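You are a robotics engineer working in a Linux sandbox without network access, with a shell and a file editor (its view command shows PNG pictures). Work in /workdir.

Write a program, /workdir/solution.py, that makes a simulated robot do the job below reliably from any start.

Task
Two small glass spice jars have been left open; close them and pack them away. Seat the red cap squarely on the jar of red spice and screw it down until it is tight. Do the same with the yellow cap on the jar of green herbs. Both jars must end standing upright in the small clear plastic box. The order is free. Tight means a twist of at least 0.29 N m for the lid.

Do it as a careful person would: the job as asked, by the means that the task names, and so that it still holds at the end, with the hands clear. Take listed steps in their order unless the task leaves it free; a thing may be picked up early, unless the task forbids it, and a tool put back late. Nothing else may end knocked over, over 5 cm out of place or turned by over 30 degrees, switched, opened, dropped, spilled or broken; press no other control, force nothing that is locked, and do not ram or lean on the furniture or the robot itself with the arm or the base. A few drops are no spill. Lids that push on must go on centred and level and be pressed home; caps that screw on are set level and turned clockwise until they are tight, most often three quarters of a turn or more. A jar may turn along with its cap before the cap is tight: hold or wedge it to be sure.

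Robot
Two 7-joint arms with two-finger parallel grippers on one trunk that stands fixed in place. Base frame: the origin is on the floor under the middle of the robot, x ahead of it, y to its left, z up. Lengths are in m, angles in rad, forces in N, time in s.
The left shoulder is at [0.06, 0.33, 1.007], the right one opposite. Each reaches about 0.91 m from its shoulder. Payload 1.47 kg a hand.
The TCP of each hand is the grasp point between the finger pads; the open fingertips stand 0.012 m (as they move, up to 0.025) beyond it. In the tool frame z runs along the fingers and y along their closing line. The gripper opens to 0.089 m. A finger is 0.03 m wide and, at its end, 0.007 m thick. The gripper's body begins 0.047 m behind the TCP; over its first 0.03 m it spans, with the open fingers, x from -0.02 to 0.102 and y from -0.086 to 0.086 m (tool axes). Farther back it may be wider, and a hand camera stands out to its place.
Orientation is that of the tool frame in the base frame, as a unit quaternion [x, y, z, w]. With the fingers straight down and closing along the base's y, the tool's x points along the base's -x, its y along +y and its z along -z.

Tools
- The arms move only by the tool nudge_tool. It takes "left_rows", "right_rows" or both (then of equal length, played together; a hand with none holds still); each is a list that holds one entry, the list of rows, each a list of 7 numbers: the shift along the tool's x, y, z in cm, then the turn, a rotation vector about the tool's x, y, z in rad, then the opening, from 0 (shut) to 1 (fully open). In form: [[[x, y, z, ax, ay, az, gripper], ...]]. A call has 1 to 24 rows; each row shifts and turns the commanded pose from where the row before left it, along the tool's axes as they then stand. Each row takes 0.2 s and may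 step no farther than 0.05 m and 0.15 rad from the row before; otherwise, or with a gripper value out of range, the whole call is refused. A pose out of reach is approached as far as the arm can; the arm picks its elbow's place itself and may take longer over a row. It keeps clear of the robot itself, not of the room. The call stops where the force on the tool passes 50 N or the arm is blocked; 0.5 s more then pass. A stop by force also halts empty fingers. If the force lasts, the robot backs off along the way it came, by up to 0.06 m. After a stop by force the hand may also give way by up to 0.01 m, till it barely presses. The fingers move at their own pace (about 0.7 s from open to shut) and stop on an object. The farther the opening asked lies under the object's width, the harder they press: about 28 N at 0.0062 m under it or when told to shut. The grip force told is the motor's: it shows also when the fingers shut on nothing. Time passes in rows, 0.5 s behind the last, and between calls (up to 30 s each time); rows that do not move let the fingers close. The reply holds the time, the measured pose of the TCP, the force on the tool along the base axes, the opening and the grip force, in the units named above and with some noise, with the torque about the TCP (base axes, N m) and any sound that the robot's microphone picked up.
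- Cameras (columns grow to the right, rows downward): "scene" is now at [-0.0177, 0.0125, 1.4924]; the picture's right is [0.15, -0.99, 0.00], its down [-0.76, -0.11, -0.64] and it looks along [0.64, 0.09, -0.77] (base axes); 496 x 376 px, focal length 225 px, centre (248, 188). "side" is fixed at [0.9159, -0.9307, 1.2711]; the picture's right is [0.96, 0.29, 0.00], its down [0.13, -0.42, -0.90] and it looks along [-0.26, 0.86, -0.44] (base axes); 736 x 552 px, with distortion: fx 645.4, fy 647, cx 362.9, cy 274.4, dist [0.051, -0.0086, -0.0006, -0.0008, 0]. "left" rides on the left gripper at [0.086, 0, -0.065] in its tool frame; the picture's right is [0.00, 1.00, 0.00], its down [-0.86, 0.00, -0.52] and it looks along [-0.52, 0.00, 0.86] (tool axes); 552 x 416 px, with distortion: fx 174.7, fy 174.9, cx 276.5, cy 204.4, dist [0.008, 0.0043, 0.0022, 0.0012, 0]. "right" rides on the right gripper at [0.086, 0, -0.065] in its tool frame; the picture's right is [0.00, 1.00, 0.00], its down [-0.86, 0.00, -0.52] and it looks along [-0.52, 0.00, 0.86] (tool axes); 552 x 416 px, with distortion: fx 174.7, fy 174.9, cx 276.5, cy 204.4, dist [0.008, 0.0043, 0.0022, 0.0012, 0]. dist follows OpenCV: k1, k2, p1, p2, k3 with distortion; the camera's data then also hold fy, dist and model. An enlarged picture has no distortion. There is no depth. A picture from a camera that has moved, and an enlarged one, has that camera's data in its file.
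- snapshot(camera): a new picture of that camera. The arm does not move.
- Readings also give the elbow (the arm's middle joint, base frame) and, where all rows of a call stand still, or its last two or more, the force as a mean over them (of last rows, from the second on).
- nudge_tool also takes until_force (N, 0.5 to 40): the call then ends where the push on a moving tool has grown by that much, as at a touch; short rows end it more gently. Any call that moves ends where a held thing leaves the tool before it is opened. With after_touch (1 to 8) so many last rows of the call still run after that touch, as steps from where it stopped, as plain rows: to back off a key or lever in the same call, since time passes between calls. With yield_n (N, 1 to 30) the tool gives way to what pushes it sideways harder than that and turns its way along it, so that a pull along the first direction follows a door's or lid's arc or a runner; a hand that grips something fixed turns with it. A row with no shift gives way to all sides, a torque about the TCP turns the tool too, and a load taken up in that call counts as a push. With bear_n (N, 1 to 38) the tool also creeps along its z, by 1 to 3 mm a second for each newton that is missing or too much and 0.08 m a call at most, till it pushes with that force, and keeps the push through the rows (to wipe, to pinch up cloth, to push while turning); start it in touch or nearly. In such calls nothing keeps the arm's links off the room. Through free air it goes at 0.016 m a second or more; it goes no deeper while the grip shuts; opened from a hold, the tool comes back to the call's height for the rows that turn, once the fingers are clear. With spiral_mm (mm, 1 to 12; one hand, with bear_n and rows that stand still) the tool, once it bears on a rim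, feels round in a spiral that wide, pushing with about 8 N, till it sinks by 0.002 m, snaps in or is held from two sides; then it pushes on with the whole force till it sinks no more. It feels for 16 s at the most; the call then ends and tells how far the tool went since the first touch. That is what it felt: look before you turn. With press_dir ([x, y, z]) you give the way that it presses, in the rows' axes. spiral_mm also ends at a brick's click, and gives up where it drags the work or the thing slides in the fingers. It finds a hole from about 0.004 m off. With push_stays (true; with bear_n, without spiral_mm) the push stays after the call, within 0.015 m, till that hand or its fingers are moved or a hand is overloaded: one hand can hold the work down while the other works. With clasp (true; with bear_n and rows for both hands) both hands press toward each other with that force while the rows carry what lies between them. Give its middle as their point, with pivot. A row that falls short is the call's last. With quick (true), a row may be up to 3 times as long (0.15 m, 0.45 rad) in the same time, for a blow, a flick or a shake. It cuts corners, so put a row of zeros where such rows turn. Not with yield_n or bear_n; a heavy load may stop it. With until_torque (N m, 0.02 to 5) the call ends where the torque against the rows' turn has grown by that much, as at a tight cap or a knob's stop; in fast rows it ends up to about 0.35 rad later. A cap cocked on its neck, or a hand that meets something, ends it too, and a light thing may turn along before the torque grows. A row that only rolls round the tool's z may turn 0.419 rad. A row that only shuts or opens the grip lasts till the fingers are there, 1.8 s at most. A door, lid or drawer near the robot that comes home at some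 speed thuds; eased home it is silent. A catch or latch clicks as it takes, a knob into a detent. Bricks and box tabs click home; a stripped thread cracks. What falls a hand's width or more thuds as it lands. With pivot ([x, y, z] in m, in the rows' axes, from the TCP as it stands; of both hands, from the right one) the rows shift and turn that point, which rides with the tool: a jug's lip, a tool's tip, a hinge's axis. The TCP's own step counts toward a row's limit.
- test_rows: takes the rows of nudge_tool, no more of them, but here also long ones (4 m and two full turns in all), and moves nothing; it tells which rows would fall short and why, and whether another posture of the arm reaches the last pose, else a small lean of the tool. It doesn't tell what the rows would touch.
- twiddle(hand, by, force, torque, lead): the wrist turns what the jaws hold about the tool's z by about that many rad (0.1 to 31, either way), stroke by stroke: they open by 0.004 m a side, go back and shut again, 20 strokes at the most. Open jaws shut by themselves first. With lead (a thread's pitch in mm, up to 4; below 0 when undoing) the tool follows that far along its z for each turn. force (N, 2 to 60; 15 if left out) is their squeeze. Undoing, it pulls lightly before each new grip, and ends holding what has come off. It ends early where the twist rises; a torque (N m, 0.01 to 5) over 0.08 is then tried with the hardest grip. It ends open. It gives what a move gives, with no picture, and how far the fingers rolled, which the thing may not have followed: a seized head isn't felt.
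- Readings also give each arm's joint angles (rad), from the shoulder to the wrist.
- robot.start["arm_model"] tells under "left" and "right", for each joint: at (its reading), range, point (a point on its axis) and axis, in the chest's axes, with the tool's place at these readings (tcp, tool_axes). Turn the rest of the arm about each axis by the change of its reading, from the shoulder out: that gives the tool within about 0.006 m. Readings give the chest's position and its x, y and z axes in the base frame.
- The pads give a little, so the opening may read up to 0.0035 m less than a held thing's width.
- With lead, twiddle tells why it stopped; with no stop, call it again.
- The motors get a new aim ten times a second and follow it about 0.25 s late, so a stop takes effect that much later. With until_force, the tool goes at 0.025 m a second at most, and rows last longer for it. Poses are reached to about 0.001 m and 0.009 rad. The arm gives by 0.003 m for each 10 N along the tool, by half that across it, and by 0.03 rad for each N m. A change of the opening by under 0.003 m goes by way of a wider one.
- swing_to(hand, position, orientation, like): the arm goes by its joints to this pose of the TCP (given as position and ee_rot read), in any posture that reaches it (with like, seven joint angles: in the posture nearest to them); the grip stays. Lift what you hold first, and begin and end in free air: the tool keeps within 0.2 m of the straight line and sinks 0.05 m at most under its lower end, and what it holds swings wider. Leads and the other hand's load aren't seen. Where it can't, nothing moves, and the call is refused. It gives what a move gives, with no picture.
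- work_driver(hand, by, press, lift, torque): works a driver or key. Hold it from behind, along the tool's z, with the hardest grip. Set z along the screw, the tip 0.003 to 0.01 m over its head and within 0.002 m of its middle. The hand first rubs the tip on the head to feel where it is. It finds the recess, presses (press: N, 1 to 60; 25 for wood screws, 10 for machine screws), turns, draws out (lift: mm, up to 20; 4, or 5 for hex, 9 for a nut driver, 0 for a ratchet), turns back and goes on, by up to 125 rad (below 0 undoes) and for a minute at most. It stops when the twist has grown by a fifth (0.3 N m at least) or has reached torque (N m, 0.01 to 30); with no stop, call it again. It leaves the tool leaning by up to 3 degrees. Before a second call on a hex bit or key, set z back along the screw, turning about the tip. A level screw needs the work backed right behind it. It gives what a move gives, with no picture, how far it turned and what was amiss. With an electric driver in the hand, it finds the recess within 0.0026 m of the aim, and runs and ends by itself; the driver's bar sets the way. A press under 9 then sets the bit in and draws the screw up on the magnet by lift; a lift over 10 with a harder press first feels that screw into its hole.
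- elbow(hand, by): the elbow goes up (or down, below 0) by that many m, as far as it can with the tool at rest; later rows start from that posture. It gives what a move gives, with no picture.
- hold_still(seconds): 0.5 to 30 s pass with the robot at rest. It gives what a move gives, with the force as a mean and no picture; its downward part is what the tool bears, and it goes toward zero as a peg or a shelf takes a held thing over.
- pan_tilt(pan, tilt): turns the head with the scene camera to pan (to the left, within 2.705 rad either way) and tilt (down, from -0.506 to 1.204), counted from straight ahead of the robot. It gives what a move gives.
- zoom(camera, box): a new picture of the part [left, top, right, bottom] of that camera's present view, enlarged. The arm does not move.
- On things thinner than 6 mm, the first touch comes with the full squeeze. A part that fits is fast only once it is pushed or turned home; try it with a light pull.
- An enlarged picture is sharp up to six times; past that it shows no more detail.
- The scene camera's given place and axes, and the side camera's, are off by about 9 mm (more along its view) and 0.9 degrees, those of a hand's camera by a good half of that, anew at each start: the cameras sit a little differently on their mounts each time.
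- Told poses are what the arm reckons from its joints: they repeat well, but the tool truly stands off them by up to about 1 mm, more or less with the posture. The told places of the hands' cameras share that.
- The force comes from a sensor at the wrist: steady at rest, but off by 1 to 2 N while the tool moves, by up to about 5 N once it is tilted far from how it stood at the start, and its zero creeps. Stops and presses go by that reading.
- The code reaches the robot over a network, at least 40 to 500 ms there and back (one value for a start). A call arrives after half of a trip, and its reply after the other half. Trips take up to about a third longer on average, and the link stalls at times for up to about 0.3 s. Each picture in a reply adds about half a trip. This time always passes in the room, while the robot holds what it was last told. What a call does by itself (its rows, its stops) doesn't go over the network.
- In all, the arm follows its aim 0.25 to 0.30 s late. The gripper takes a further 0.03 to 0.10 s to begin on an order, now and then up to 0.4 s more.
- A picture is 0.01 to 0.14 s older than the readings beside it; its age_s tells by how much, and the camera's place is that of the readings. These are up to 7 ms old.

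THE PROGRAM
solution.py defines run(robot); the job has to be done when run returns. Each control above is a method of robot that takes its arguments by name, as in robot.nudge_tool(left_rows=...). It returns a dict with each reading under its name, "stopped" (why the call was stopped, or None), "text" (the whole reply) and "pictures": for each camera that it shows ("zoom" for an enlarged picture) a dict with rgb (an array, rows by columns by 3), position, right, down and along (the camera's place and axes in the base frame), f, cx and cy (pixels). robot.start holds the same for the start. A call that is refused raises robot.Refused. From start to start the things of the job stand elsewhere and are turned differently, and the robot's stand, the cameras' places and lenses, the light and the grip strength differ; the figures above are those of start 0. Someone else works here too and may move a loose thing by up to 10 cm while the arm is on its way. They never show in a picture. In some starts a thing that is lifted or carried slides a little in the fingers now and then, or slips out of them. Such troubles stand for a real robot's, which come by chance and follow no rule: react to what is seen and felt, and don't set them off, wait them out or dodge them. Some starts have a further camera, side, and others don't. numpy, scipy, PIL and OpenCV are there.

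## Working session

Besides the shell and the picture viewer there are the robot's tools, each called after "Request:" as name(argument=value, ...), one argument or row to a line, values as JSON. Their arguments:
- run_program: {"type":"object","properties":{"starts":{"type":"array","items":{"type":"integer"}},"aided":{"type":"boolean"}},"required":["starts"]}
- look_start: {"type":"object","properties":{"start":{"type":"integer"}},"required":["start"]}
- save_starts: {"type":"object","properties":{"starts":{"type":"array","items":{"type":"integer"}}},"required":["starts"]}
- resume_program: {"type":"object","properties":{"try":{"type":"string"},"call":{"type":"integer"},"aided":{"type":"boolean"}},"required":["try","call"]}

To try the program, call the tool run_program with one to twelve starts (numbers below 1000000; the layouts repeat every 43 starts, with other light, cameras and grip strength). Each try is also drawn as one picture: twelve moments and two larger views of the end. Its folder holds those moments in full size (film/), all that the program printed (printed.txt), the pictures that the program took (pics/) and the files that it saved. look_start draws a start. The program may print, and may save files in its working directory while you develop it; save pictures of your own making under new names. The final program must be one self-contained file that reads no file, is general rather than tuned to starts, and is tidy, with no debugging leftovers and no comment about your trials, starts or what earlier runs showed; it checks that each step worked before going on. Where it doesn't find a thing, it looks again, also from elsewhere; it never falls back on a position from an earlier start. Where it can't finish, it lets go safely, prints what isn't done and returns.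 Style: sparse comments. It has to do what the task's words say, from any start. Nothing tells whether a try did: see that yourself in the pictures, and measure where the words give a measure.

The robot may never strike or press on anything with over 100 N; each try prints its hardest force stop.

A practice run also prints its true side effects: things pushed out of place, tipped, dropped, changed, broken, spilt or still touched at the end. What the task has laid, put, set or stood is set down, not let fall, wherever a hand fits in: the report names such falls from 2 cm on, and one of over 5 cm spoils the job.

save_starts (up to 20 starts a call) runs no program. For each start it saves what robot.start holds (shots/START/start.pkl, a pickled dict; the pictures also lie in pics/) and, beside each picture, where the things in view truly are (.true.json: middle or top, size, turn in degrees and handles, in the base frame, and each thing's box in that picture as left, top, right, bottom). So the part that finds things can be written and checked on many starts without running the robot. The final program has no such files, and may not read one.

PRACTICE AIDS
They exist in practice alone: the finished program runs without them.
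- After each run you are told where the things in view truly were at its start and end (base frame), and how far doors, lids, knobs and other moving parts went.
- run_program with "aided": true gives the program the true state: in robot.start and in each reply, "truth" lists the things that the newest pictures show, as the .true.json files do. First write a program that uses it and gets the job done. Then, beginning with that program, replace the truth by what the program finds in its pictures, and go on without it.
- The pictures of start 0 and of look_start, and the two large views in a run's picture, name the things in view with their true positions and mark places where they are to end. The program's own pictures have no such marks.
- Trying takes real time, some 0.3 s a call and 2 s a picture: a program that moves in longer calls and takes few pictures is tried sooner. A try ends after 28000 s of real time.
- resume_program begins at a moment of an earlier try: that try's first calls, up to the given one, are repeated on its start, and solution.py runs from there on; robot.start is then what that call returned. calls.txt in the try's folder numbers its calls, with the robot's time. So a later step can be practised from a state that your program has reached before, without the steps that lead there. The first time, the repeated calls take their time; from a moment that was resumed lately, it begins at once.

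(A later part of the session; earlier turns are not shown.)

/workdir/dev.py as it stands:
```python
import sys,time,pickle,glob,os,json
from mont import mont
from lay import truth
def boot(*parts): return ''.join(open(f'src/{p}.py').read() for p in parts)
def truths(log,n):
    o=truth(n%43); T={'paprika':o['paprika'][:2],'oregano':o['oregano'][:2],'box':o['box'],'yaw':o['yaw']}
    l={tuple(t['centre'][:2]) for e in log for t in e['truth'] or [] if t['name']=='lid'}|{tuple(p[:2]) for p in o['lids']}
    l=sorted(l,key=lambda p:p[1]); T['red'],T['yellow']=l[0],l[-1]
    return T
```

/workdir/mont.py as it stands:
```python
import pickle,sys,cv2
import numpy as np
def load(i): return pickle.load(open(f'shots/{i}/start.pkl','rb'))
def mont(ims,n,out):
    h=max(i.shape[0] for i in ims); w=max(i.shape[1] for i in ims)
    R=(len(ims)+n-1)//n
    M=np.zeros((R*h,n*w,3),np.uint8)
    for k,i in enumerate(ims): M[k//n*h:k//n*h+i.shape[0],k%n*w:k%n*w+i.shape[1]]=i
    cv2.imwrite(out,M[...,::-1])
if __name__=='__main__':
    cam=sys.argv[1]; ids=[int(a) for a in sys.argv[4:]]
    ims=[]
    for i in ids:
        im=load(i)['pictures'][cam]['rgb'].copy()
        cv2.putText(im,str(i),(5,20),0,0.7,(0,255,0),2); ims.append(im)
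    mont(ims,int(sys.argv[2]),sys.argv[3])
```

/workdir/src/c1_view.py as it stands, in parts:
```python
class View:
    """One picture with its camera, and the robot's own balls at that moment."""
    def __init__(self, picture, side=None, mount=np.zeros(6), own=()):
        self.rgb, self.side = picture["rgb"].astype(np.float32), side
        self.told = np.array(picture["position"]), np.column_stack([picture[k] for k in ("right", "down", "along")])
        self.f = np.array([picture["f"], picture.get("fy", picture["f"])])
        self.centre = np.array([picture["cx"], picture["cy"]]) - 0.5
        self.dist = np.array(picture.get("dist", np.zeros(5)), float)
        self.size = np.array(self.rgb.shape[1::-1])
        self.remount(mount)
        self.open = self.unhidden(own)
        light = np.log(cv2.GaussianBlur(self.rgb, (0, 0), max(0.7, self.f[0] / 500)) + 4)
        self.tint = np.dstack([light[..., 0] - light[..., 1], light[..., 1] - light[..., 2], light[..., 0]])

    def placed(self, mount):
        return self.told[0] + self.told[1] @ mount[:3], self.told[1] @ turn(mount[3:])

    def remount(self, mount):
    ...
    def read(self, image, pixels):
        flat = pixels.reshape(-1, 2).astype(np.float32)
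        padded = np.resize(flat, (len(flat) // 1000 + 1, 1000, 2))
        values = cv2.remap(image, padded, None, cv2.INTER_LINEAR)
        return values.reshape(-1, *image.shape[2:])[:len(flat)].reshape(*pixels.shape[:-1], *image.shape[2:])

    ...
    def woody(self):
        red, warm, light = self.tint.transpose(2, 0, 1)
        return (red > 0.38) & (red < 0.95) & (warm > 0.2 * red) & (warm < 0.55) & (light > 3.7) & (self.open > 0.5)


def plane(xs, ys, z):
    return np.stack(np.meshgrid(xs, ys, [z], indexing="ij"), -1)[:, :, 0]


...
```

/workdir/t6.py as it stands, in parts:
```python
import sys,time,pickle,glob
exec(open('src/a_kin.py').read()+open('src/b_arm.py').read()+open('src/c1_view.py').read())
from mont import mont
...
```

View /workdir/v/a.png

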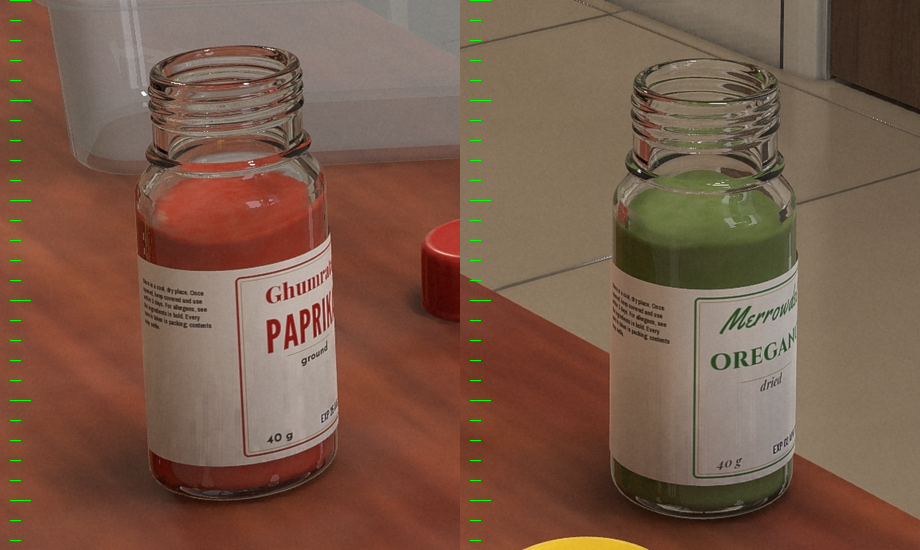

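```bash
cd /workdir; python3 - <<'E'
s=open('src/c1_view.py').read()
s=s.replace('''        self.tint = np.dstack([light[..., 0] - light[..., 1], light[..., 1] - light[..., 2], light[..., 0]])
''','''        self.tint = np.dstack([light[..., 0] - light[..., 1], light[..., 1] - light[..., 2], light[..., 0]])
        wood = self.woody()
        self.wood = np.median(self.tint[wood], 0) if wood.mean() > 0.03 else np.float32([*WOOD, 4.8])
        self.maps = {}
''')
s=s.replace('''

def plane(''','''
    def colour(self, name, cast):
        """How well each pixel fits the named colour, with the camera's cast taken out."""
        if name not in self.maps:
            tint = self.tint - np.float32([*cast, self.wood[2]])
            self.maps[name] = COLOURS[name](*tint.transpose(2, 0, 1)).astype(np.float32)
        return self.maps[name]


def plane(''',1)
s='''

def ramp(x, zero, one):
    return np.clip((x - zero) / (one - zero), 0, 1)


# Colours by log(R/G), log(G/B) and log brightness against the table's.
WOOD = np.array([0.63, 0.30])
COLOURS = {
    "red": lambda a, b, v: ramp(a - b, 0.5, 0.7) * ramp(v, -1.2, -0.8),
    "yellow": lambda a, b, v: ramp(b - a, 0.0, 0.25) * ramp(a + 0.3 * v, 0.05, 0.17) * ramp(v, -0.7, -0.4),
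    "spice": lambda a, b, v: ramp(a + 0.15 * v, 0.68, 0.82) * ramp(b, 0.12, 0.22) * ramp(v, -1.0, -0.6),
    "herbs": lambda a, b, v: ramp(b - a, 0.12, 0.32) * ramp(a + 0.3 * v, 0.22, 0.1),
    "haze": lambda a, b, v: ramp(a, 0.48, 0.33) * ramp(b, 0.25, 0.15) * ramp(v, -0.9, -0.6) * ramp(v, 0.85, 0.65),
    "label": lambda a, b, v: ramp(a, 0.42, 0.28) * ramp(b, 0.35, 0.22) * ramp(v, -0.8, -0.4),
    "table": lambda a, b, v: ramp(a, 0.33, 0.43) * ramp(a - b, 0.65, 0.52) * ramp(b, 0.08, 0.15) * ramp(v, -1.4, -1.0),
}
'''+s
open('src/c1_view.py','w').write(s)
E
cat > t8.py <<'E'
from dev import *
exec(boot('a_kin','b_arm','c1_view'))
cache=pickle.load(open('cache.pkl','rb')); ims=[]
for n,k in ((25,3),(27,9),(33,6)):
    log,m,z,T=cache[n]; l=log[k]
    v=View(l['pic'],l['side'],m[l['side']],l['shapes']); cast=v.wood[:2]-WOOD
    c=lambda n:v.colour(n,cast)[...,None]
    ims+=[(v.rgb*(0.6+0.4*v.open[...,None]))[:330].astype(np.uint8),np.clip(c('red')*[255,0,255]+c('yellow')*[255,255,0]+c('spice')*[255,80,0]+c('herbs')*[0,255,0],0,255)[:330].astype(np.uint8),np.clip(c('haze')*[0,0,255]+c('label')*[0,200,0]+c('table')*[200,0,0],0,255)[:330].astype(np.uint8)]
mont(ims,3,'v/a.png')
E
python3 t8.py
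```

```text
(no output)
```

View /workdir/v/a.png

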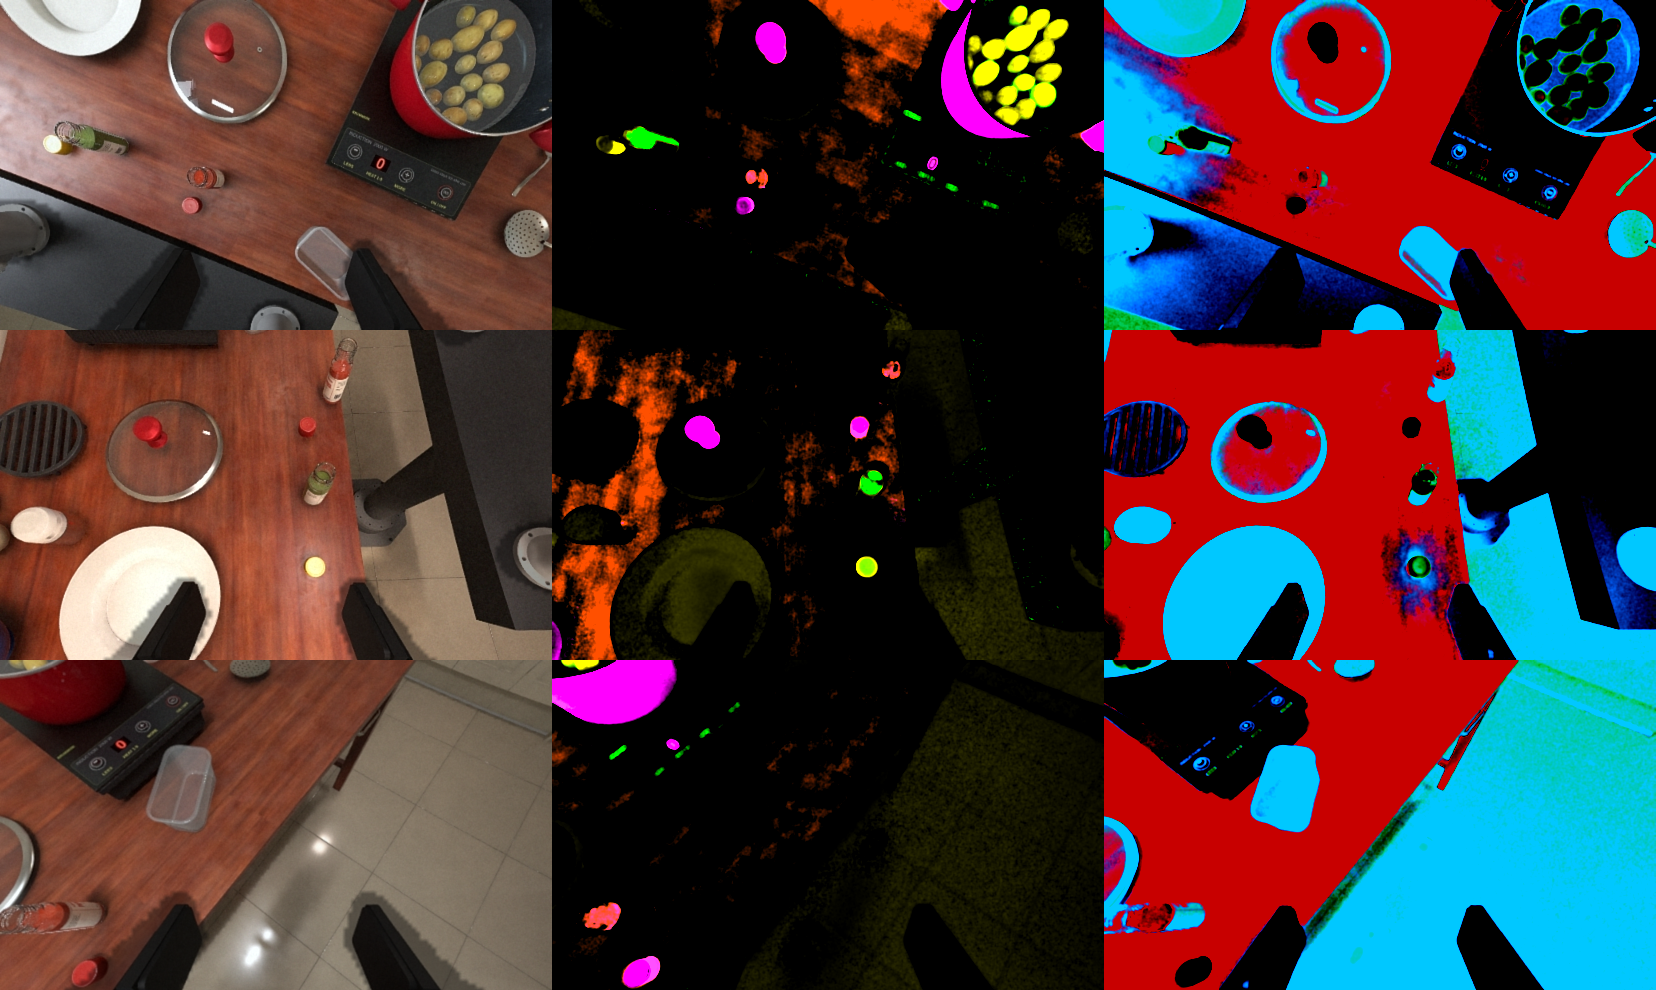

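```bash
cd /workdir && ls && ls src runs && wc -l src/* && cat src/a_kin.py
```

```text
cache.pkl
dev.py
geo.py
lay.py
mont.py
pics
pm.py
runs
shots
solution.py
src
start0
t1.py
t2.py
t3.py
t4.py
t5.py
t6.py
t7.py
t8.py
tab.py
v
runs:
004_start13
005_start0
006_start6
007_start6
008_start6
009_start0
009_start1
010_start12
010_start13
010_start20
010_start25
010_start27
010_start3
010_start33
010_start39

src:
a_kin.py
b_arm.py
c1_view.py
d_plan.py
x_base.py
x_exp.py
x_sv.py
  147 src/a_kin.py
   78 src/b_arm.py
  164 src/c1_view.py
  128 src/d_plan.py
   39 src/x_base.py
   21 src/x_exp.py
   57 src/x_sv.py
  634 total
import cv2
import numpy as np
from scipy import ndimage, optimize, spatial
from scipy.spatial.transform import Rotation

UP = np.array([0.0, 0.0, 1.0])
OPEN = 0.089
CAMERA = np.array([0.086, 0.0, -0.065])
GAZE = np.array([-0.24, 0.0, 0.97])

USUAL_TABLE = 0.76
JAR_R, JAR_H, CLOSED_H = 0.0215, 0.100, 0.104
CAP_R, CAP_H = 0.0195, 0.018
BOX_RIM, BOX_FLOOR, BOX_H = np.array([0.081, 0.045]), np.array([0.065, 0.029]), 0.061


def unit(v):
    return v / np.linalg.norm(v, axis=-1, keepdims=True)


def turn(vector):
    return Rotation.from_rotvec(vector).as_matrix()


def turn_of(matrix):
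    return Rotation.from_matrix(matrix).as_rotvec()


def heading(angle):
    return np.array([np.cos(angle), np.sin(angle), 0.0])


def bearing(v):
    return np.arctan2(v[1], v[0])


def wrap(angle):
    return (angle + np.pi) % (2 * np.pi) - np.pi


def facing(azimuth, pitch):
    """Tool axes with the fingers pointing along azimuth, pitched down, closing level."""
    z = np.cos(pitch) * heading(azimuth) - np.sin(pitch) * UP
    y = heading(azimuth - np.pi / 2)
    return np.column_stack([np.cross(y, z), y, z])


def line(a, b, n, radius):
    return [[*p, radius] for p in np.linspace(a, b, n)]


def fingertip(width):
    """How far the fingertips stand beyond the TCP."""
    return 0.025 - 0.013 * (width / OPEN) ** 3


def hand_balls(width):
    """Balls (x, y, z, radius) that cover the hand, in the tool frame."""
    w, tip = width / 2, fingertip(width)
    balls = line([0.045, 0, -0.108], [0.075, 0, -0.084], 3, 0.008) + [[0.088, 0, -0.070, 0.019]]
    balls += line([0, 0, -0.16], [0, 0, -0.25], 4, 0.044)
    balls += line([-0.041, 0, -0.098], [-0.041, 0, -0.114], 2, 0.019)
    balls += line([0, -0.033, -0.066], [0, 0.033, -0.066], 5, 0.023)
    balls += line([0, -0.026, -0.095], [0, 0.026, -0.095], 3, 0.031)
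    balls += line([0, -0.014, -0.125], [0, 0.014, -0.125], 2, 0.038)
    for s in (-1, 1):
        balls += line([0, s * (w + 0.014), tip - 0.045], [0, s * (0.047 + 0.68 * w), tip - 0.078], 3, 0.012)
        for x in (-0.011, 0, 0.011):
            balls += line([x, s * (w + 0.004), tip - 0.004], [x, s * (w + 0.008), tip - 0.036], 5, 0.005)
    return np.array(balls)


class Chain:
    """Kinematics of one arm; every method takes a stack of postures."""

    def __init__(self, start, side):
        model = start["arm_model"][side]
        axes, origin = np.array(start["chest axes"]).T, np.array(start["chest position"])
        self.zero = np.array(model["at"])
        self.low, self.high = np.array(model["range"]).T
        self.points = np.array(model["point"]) @ axes.T + origin
        self.axes = unit(np.array(model["axis"]) @ axes.T)
        self.tcp = axes @ model["tcp"] + origin
        self.tool = Rotation.from_matrix(axes @ np.array(model["tool_axes"]).T).as_matrix()
        self.shoulder = self.points[0]
        self.skew = np.array([np.cross(np.eye(3), a) for a in self.axes])
        p, a = self.points, self.axes
        crook = p[4] + a[4] * ((p[3] - p[4]) @ a[4]) * 0.75
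        top = p[6] + a[6] * ((p[5] - p[6]) @ a[6])
        self.links = [
            (0, line(p[0] - 0.25 * UP, p[0], 5, 0.07) + line(p[1] - 0.06 * a[1], p[1] + 0.06 * a[1], 2, 0.065)),
            (2, line(0.7 * p[0] + 0.3 * p[2], p[2], 4, 0.06) + line(p[3] - 0.06 * a[3], p[3] + 0.06 * a[3], 3, 0.055)),
            (4, line(p[3], crook, 3, 0.06)[1:] + line(crook, p[4], 5, 0.055)[1:]
             + line(p[5] - 0.05 * a[5], p[5] + 0.05 * a[5], 2, 0.045)),
            (5, line(p[5], top, 3, 0.045)[1:] + [[*(p[5] + p[6]) / 2, 0.04]]),
        ]

    def frames(self, q):
        d = np.atleast_2d(q) - self.zero
        R, t, out = np.broadcast_to(np.eye(3), (len(d), 3, 3)), np.zeros((len(d), 3)), []
        for j, K in enumerate(self.skew):
            step = np.eye(3) + np.sin(d[:, j, None, None]) * K + (1 - np.cos(d[:, j, None, None])) * (K @ K)
            at = R @ self.points[j] + t
            R = R @ step
            t = at - R @ self.points[j]
            out.append((R, t))
        return out

    def pose(self, q):
        R, t = self.frames(q)[-1]
        return R @ self.tcp + t, R @ self.tool

    def solve(self, q, p, R, rounds=12):
        """Nearest postures that reach the poses, and whether they do."""
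        q = np.array(np.atleast_2d(q), float)
        for k in range(rounds + 1):
            frames = self.frames(q)
            tcp = frames[-1][0] @ self.tcp + frames[-1][1]
            error = np.hstack([p - tcp, 0.3 * turn_of(R @ (frames[-1][0] @ self.tool).swapaxes(1, 2))])
            size = np.linalg.norm(error, axis=1)
            if k == rounds or size.max() < 2e-4:
                break
            J = np.empty((len(q), 6, 7))
            for j, (F, t) in enumerate(frames):
                axis = F @ self.axes[j]
                J[:, :3, j] = np.cross(axis, tcp - F @ self.points[j] - t)
                J[:, 3:, j] = 0.3 * axis
            damping = (1e-5 + 0.05 * size ** 2)[:, None, None] * np.eye(6)
            dq = (J.swapaxes(1, 2) @ np.linalg.solve(J @ J.swapaxes(1, 2) + damping, error[..., None]))[..., 0]
            dq *= np.minimum(1, 0.6 / (np.abs(dq).max(1, keepdims=True) + 1e-9))
            q = np.clip(q + dq, self.low, self.high)
        return q, size < 1e-3

    def slack(self, q):
        return np.minimum(q - self.low, self.high - q).min(-1)

    def stretch(self, q):
        R, t = self.frames(q)[4]
        return np.linalg.norm(R @ self.points[5] + t - self.shoulder, axis=1)

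    def balls(self, q, hand):
        """Centres and radii of the balls that cover the arm, followed by those of the hand."""
        frames = self.frames(q)
        hand = np.column_stack([hand[:, :3] @ self.tool.T + self.tcp, hand[:, 3]])
        parts = [(j, np.array(b)) for j, b in self.links] + [(6, hand)]
        centres = [b[:, :3] @ frames[j][0].swapaxes(1, 2) + frames[j][1][:, None] for j, b in parts]
        return np.concatenate(centres, 1), np.concatenate([b[:, 3] for _, b in parts])
```

```bash
cd /workdir && cat src/b_arm.py src/c1_view.py
```

```text
class Failed(Exception):
    """A step did not work out."""


class Link:
    """Calls the robot and keeps its newest readings."""

    def __init__(self, robot):
        self.robot, self.last = robot, dict(robot.start)

    def call(self, name, **arguments):
        try:
            reply = getattr(self.robot, name)(**arguments)
        except self.robot.Refused as why:
            raise Failed(f"{name} was refused: {why}")
        self.last.update(reply)
        return reply


class Arm(Chain):
    def __init__(self, link, side):
        super().__init__(link.robot.start, side)
        self.link, self.side = link, side
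        self.opening = self.width
        self.mount = np.zeros(6)
        self.load = np.zeros((0, 4))
        self.other = None

    def reading(self, name):
        return np.array(self.link.last[f"{self.side}_{name}"], float)

    p = property(lambda self: self.reading("position"))
    R = property(lambda self: Rotation.from_quat(self.reading("ee_rot")).as_matrix())
    q = property(lambda self: self.reading("joint angles"))
    width = property(lambda self: float(self.reading("gripper_width")))

    def shape(self, q=None):
        centres, radii = self.balls(self.q if q is None else q, hand_balls(self.width))
        return centres[0], radii

    def play(self, steps, **options):
        """Run steps (shift in m, turn in rad, tool axes); tell why they were stopped, if so."""
        rows = [[*map(float, 100 * np.array(s[:3])), *map(float, s[3:]), min(self.opening / OPEN, 1.0)] for s in steps]
        size = int(np.ceil(len(rows) / np.ceil(len(rows) / 24)))
        for k in range(0, len(rows), size):
            stopped = self.link.call("nudge_tool", **{f"{self.side}_rows": [rows[k:k + size]]}, **options)["stopped"]
            if stopped:
                return stopped
        return None

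    def towards(self, p, R=None, step=0.025, **options):
        here, axes = self.p, self.R
        angle = np.zeros(3) if R is None else turn_of(axes.T @ R)
        n = int(max(np.linalg.norm(p - here) / step, np.linalg.norm(angle) / 0.12)) + 1
        return self.play([[*(p - here) @ (axes @ turn(angle * k / n)) / n, *angle / n] for k in range(n)], **options)

    def move(self, p, R=None, step=0.025, **options):
        stopped = self.towards(p, R, step, **options)
        if stopped or np.linalg.norm(self.p - p) > 0.006:
            raise Failed(f"the {self.side} hand did not get there: {stopped or 'out of reach'}")

    def grip(self, opening):
        self.opening = opening
        self.play([np.zeros(6)])

    def swing(self, q):
        p, R = self.pose(q)
        reply = self.link.call("swing_to", hand=self.side, position=p[0].tolist(),
                               orientation=Rotation.from_matrix(R[0]).as_quat().tolist(), like=q.tolist())
        if reply["stopped"] or np.abs(self.q - q).max() > 0.3:
            raise Failed(f"the {self.side} arm did not get there: {reply['stopped'] or 'other posture'}")

    def feel(self):
        """Mean force and torque on the tool at rest."""
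        self.link.call("hold_still", seconds=0.5)
        return self.reading("force"), self.reading("ft_torque")


def ramp(x, zero, one):
    return np.clip((x - zero) / (one - zero), 0, 1)


# Colours by log(R/G), log(G/B) and log brightness against the table's.
WOOD = np.array([0.63, 0.30])
COLOURS = {
    "red": lambda a, b, v: ramp(a - b, 0.5, 0.7) * ramp(v, -1.2, -0.8),
    "yellow": lambda a, b, v: ramp(b - a, 0.0, 0.25) * ramp(a + 0.3 * v, 0.05, 0.17) * ramp(v, -0.7, -0.4),
    "spice": lambda a, b, v: ramp(a + 0.15 * v, 0.68, 0.82) * ramp(b, 0.12, 0.22) * ramp(v, -1.0, -0.6),
    "herbs": lambda a, b, v: ramp(b - a, 0.12, 0.32) * ramp(a + 0.3 * v, 0.22, 0.1),
    "haze": lambda a, b, v: ramp(a, 0.48, 0.33) * ramp(b, 0.25, 0.15) * ramp(v, -0.9, -0.6) * ramp(v, 0.85, 0.65),
    "label": lambda a, b, v: ramp(a, 0.42, 0.28) * ramp(b, 0.35, 0.22) * ramp(v, -0.8, -0.4),
    "table": lambda a, b, v: ramp(a, 0.33, 0.43) * ramp(a - b, 0.65, 0.52) * ramp(b, 0.08, 0.15) * ramp(v, -1.4, -1.0),
}


class View:
    """One picture with its camera, and the robot's own balls at that moment."""

    def __init__(self, picture, side=None, mount=np.zeros(6), own=()):
        self.rgb, self.side = picture["rgb"].astype(np.float32), side
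        self.told = np.array(picture["position"]), np.column_stack([picture[k] for k in ("right", "down", "along")])
        self.f = np.array([picture["f"], picture.get("fy", picture["f"])])
        self.centre = np.array([picture["cx"], picture["cy"]]) - 0.5
        self.dist = np.array(picture.get("dist", np.zeros(5)), float)
        self.size = np.array(self.rgb.shape[1::-1])
        self.remount(mount)
        self.open = self.unhidden(own)
        light = np.log(cv2.GaussianBlur(self.rgb, (0, 0), max(0.7, self.f[0] / 500)) + 4)
        self.tint = np.dstack([light[..., 0] - light[..., 1], light[..., 1] - light[..., 2], light[..., 0]])
        wood = self.woody()
        self.wood = np.median(self.tint[wood], 0) if wood.mean() > 0.03 else np.float32([*WOOD, 4.8])
        self.maps = {}

    def placed(self, mount):
        return self.told[0] + self.told[1] @ mount[:3], self.told[1] @ turn(mount[3:])

    def remount(self, mount):
        self.eye, self.axes = self.placed(mount)

    def project(self, points):
        local = (points - self.eye) @ self.axes
        depth = np.maximum(local[..., 2], 1e-3)
        x, y = np.clip(local[..., 0] / depth, -3, 3), np.clip(local[..., 1] / depth, -3, 3)
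        k1, k2, p1, p2, k3 = self.dist
        r = x * x + y * y
        radial = 1 + r * (k1 + r * (k2 + r * k3))
        u = x * radial + 2 * p1 * x * y + p2 * (r + 2 * x * x)
        v = y * radial + 2 * p2 * x * y + p1 * (r + 2 * y * y)
        return np.where(local[..., 2:] > 1e-3, np.stack([u, v], -1) * self.f + self.centre, -100)

    def rays(self, pixels):
        flat = cv2.undistortPoints(((pixels - self.centre) / self.f).reshape(-1, 1, 2), np.eye(3), self.dist)[:, 0]
        return unit(np.column_stack([flat, np.ones(len(flat))])) @ self.axes.T

    def unhidden(self, own):
        columns, rows = self.size // 4
        pixels = (np.stack(np.meshgrid(np.arange(columns), np.arange(rows)), -1) + 0.5) * self.size / [columns, rows]
        rays, free = self.rays(pixels), np.ones(rows * columns, bool)
        for centres, radii in own:
            offsets = centres - self.eye
            far = np.linalg.norm(offsets, axis=1)
            ahead = (far > radii + 0.012) & (offsets @ self.axes[:, 2] > 0)
            sine = np.minimum((radii[ahead] + 0.004) / far[ahead], 1)
            free &= (rays @ unit(offsets[ahead]).T < np.sqrt(1 - sine ** 2)).all(1)
        return cv2.resize(free.reshape(rows, columns).astype(np.float32), tuple(self.size))

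    def read(self, image, pixels):
        flat = pixels.reshape(-1, 2).astype(np.float32)
        padded = np.resize(flat, (len(flat) // 1000 + 1, 1000, 2))
        values = cv2.remap(image, padded, None, cv2.INTER_LINEAR)
        return values.reshape(-1, *image.shape[2:])[:len(flat)].reshape(*pixels.shape[:-1], *image.shape[2:])

    def at(self, image, points):
        return self.read(image, self.project(points))

    def woody(self):
        red, warm, light = self.tint.transpose(2, 0, 1)
        return (red > 0.38) & (red < 0.95) & (warm > 0.2 * red) & (warm < 0.55) & (light > 3.7) & (self.open > 0.5)

    def colour(self, name, cast):
        """How well each pixel fits the named colour, with the camera's cast taken out."""
        if name not in self.maps:
            tint = self.tint - np.float32([*cast, self.wood[2]])
            self.maps[name] = COLOURS[name](*tint.transpose(2, 0, 1)).astype(np.float32)
        return self.maps[name]


def plane(xs, ys, z):
    return np.stack(np.meshgrid(xs, ys, [z], indexing="ij"), -1)[:, :, 0]


def grain(view, grid):
    """The table's grain as this view shows it on the grid, and where it is shown well."""
    pixels = view.project(grid)
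    light = view.read(np.log(view.rgb.sum(2) + 12), pixels)
    offsets = view.eye - grid
    clear = (view.read(view.woody().astype(np.float32), pixels) > 0.9) & (np.linalg.norm(offsets, axis=2) < 0.6)
    weight = ndimage.binary_erosion(clear, iterations=2).astype(np.float32)
    fine, coarse = (cv2.GaussianBlur(light * weight, (0, 0), s) / (cv2.GaussianBlur(weight, (0, 0), s) + 1e-4) for s in (1, 5))
    return (fine - coarse) * weight, weight


def grain_matches(views, grid, reach):
    """Rays of the same table spots in pairs of views."""
    half, found = 18, []
    edge = half + reach
    grains = [grain(view, grid) for view in views]
    cover = np.array([cv2.blur(weight, (2 * half + 1,) * 2) for _, weight in grains])
    for i in range(edge, grid.shape[0] - edge, half):
        for j in range(edge, grid.shape[1] - edge, half):
            seeing = np.flatnonzero(cover[:, i, j] > 0.85)
            for a, b in ((a, b) for a in seeing for b in seeing if a < b):
                patch = grains[a][0][i - half:i + half + 1, j - half:j + half + 1]
                fit = cv2.matchTemplate(grains[b][0][i - edge:i + edge + 1, j - edge:j + edge + 1], patch, cv2.TM_CCOEFF_NORMED)
                u, v = np.unravel_index(fit.argmax(), fit.shape)
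                if fit[u, v] < 0.6 or not (0 < u < 2 * reach and 0 < v < 2 * reach):
                    continue
                slope = np.gradient(fit[u - 1:u + 2, v - 1:v + 2].astype(float))
                cross = (slope[0][1, 2] - slope[0][1, 0]) / 2
                bend = -np.array([[2 * (slope[0][2, 1] - slope[0][1, 1]), cross], [cross, 2 * (slope[1][1, 2] - slope[1][1, 1])]])
                if np.linalg.eigvalsh(bend)[0] < 1e-3:
                    continue
                shift = np.array([u, v]) - reach + np.linalg.solve(bend, [slope[0][1, 1], slope[1][1, 1]])
                there = grid[i, j] + [*shift * (grid[1, 0, 0] - grid[0, 0, 0]), 0]
                found.append((a, b, (grid[i, j] - views[a].eye) @ views[a].axes, (there - views[b].eye) @ views[b].axes,
                              np.linalg.cholesky(bend / 0.1).T))
    return [np.array(column) for column in zip(*found)]


def calibrate(views, level):
    """How each hand camera sits on its mount, and the table's height, from the grain seen in several views."""
    sides = ("left", "right")
    middle = np.mean([view.eye for view in views], 0)
    span = np.arange(-0.6, 0.6, 0.002)
    x = np.append(np.zeros(12), level)
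    spread = np.array(([0.004] * 3 + [0.007] * 3) * 2 + [0.03])
    start = x.copy()

    def mounts(x):
        return {side: x[6 * k:6 * k + 6] for k, side in enumerate(sides)}

    def misfit(x):
        eyes, axes = map(np.array, zip(*(view.placed(mounts(x)[view.side]) for view in views)))
        spots = []
        for index, local in ((a, rays_a), (b, rays_b)):
            rays = np.einsum("nij,nj->ni", axes[index], local)
            spots.append(eyes[index] + rays * ((x[12] - eyes[index, 2]) / rays[:, 2])[:, None])
        shrink = (middle[2] - level) / (middle[2] - x[12])
        error = np.einsum("nij,nj->ni", weights, (spots[0] - spots[1])[:, :2]) * shrink
        return np.concatenate([error.ravel() / 0.0006, (x - start) / spread])

    for reach, scale in ((14, 3.0), (6, 1.0), (3, 1.0)):
        matches = grain_matches(views, plane(middle[0] + span, middle[1] + span, x[12]), reach)
        if not matches or len(matches[0]) < 60:
            raise Failed("too little of the table is in view to calibrate the cameras")
        a, b, rays_a, rays_b, weights = matches
        x = optimize.least_squares(misfit, x, x_scale=spread, loss="cauchy", f_scale=scale).x
        for view in views:
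            view.remount(mounts(x)[view.side])
    return mounts(x), x[12]
```

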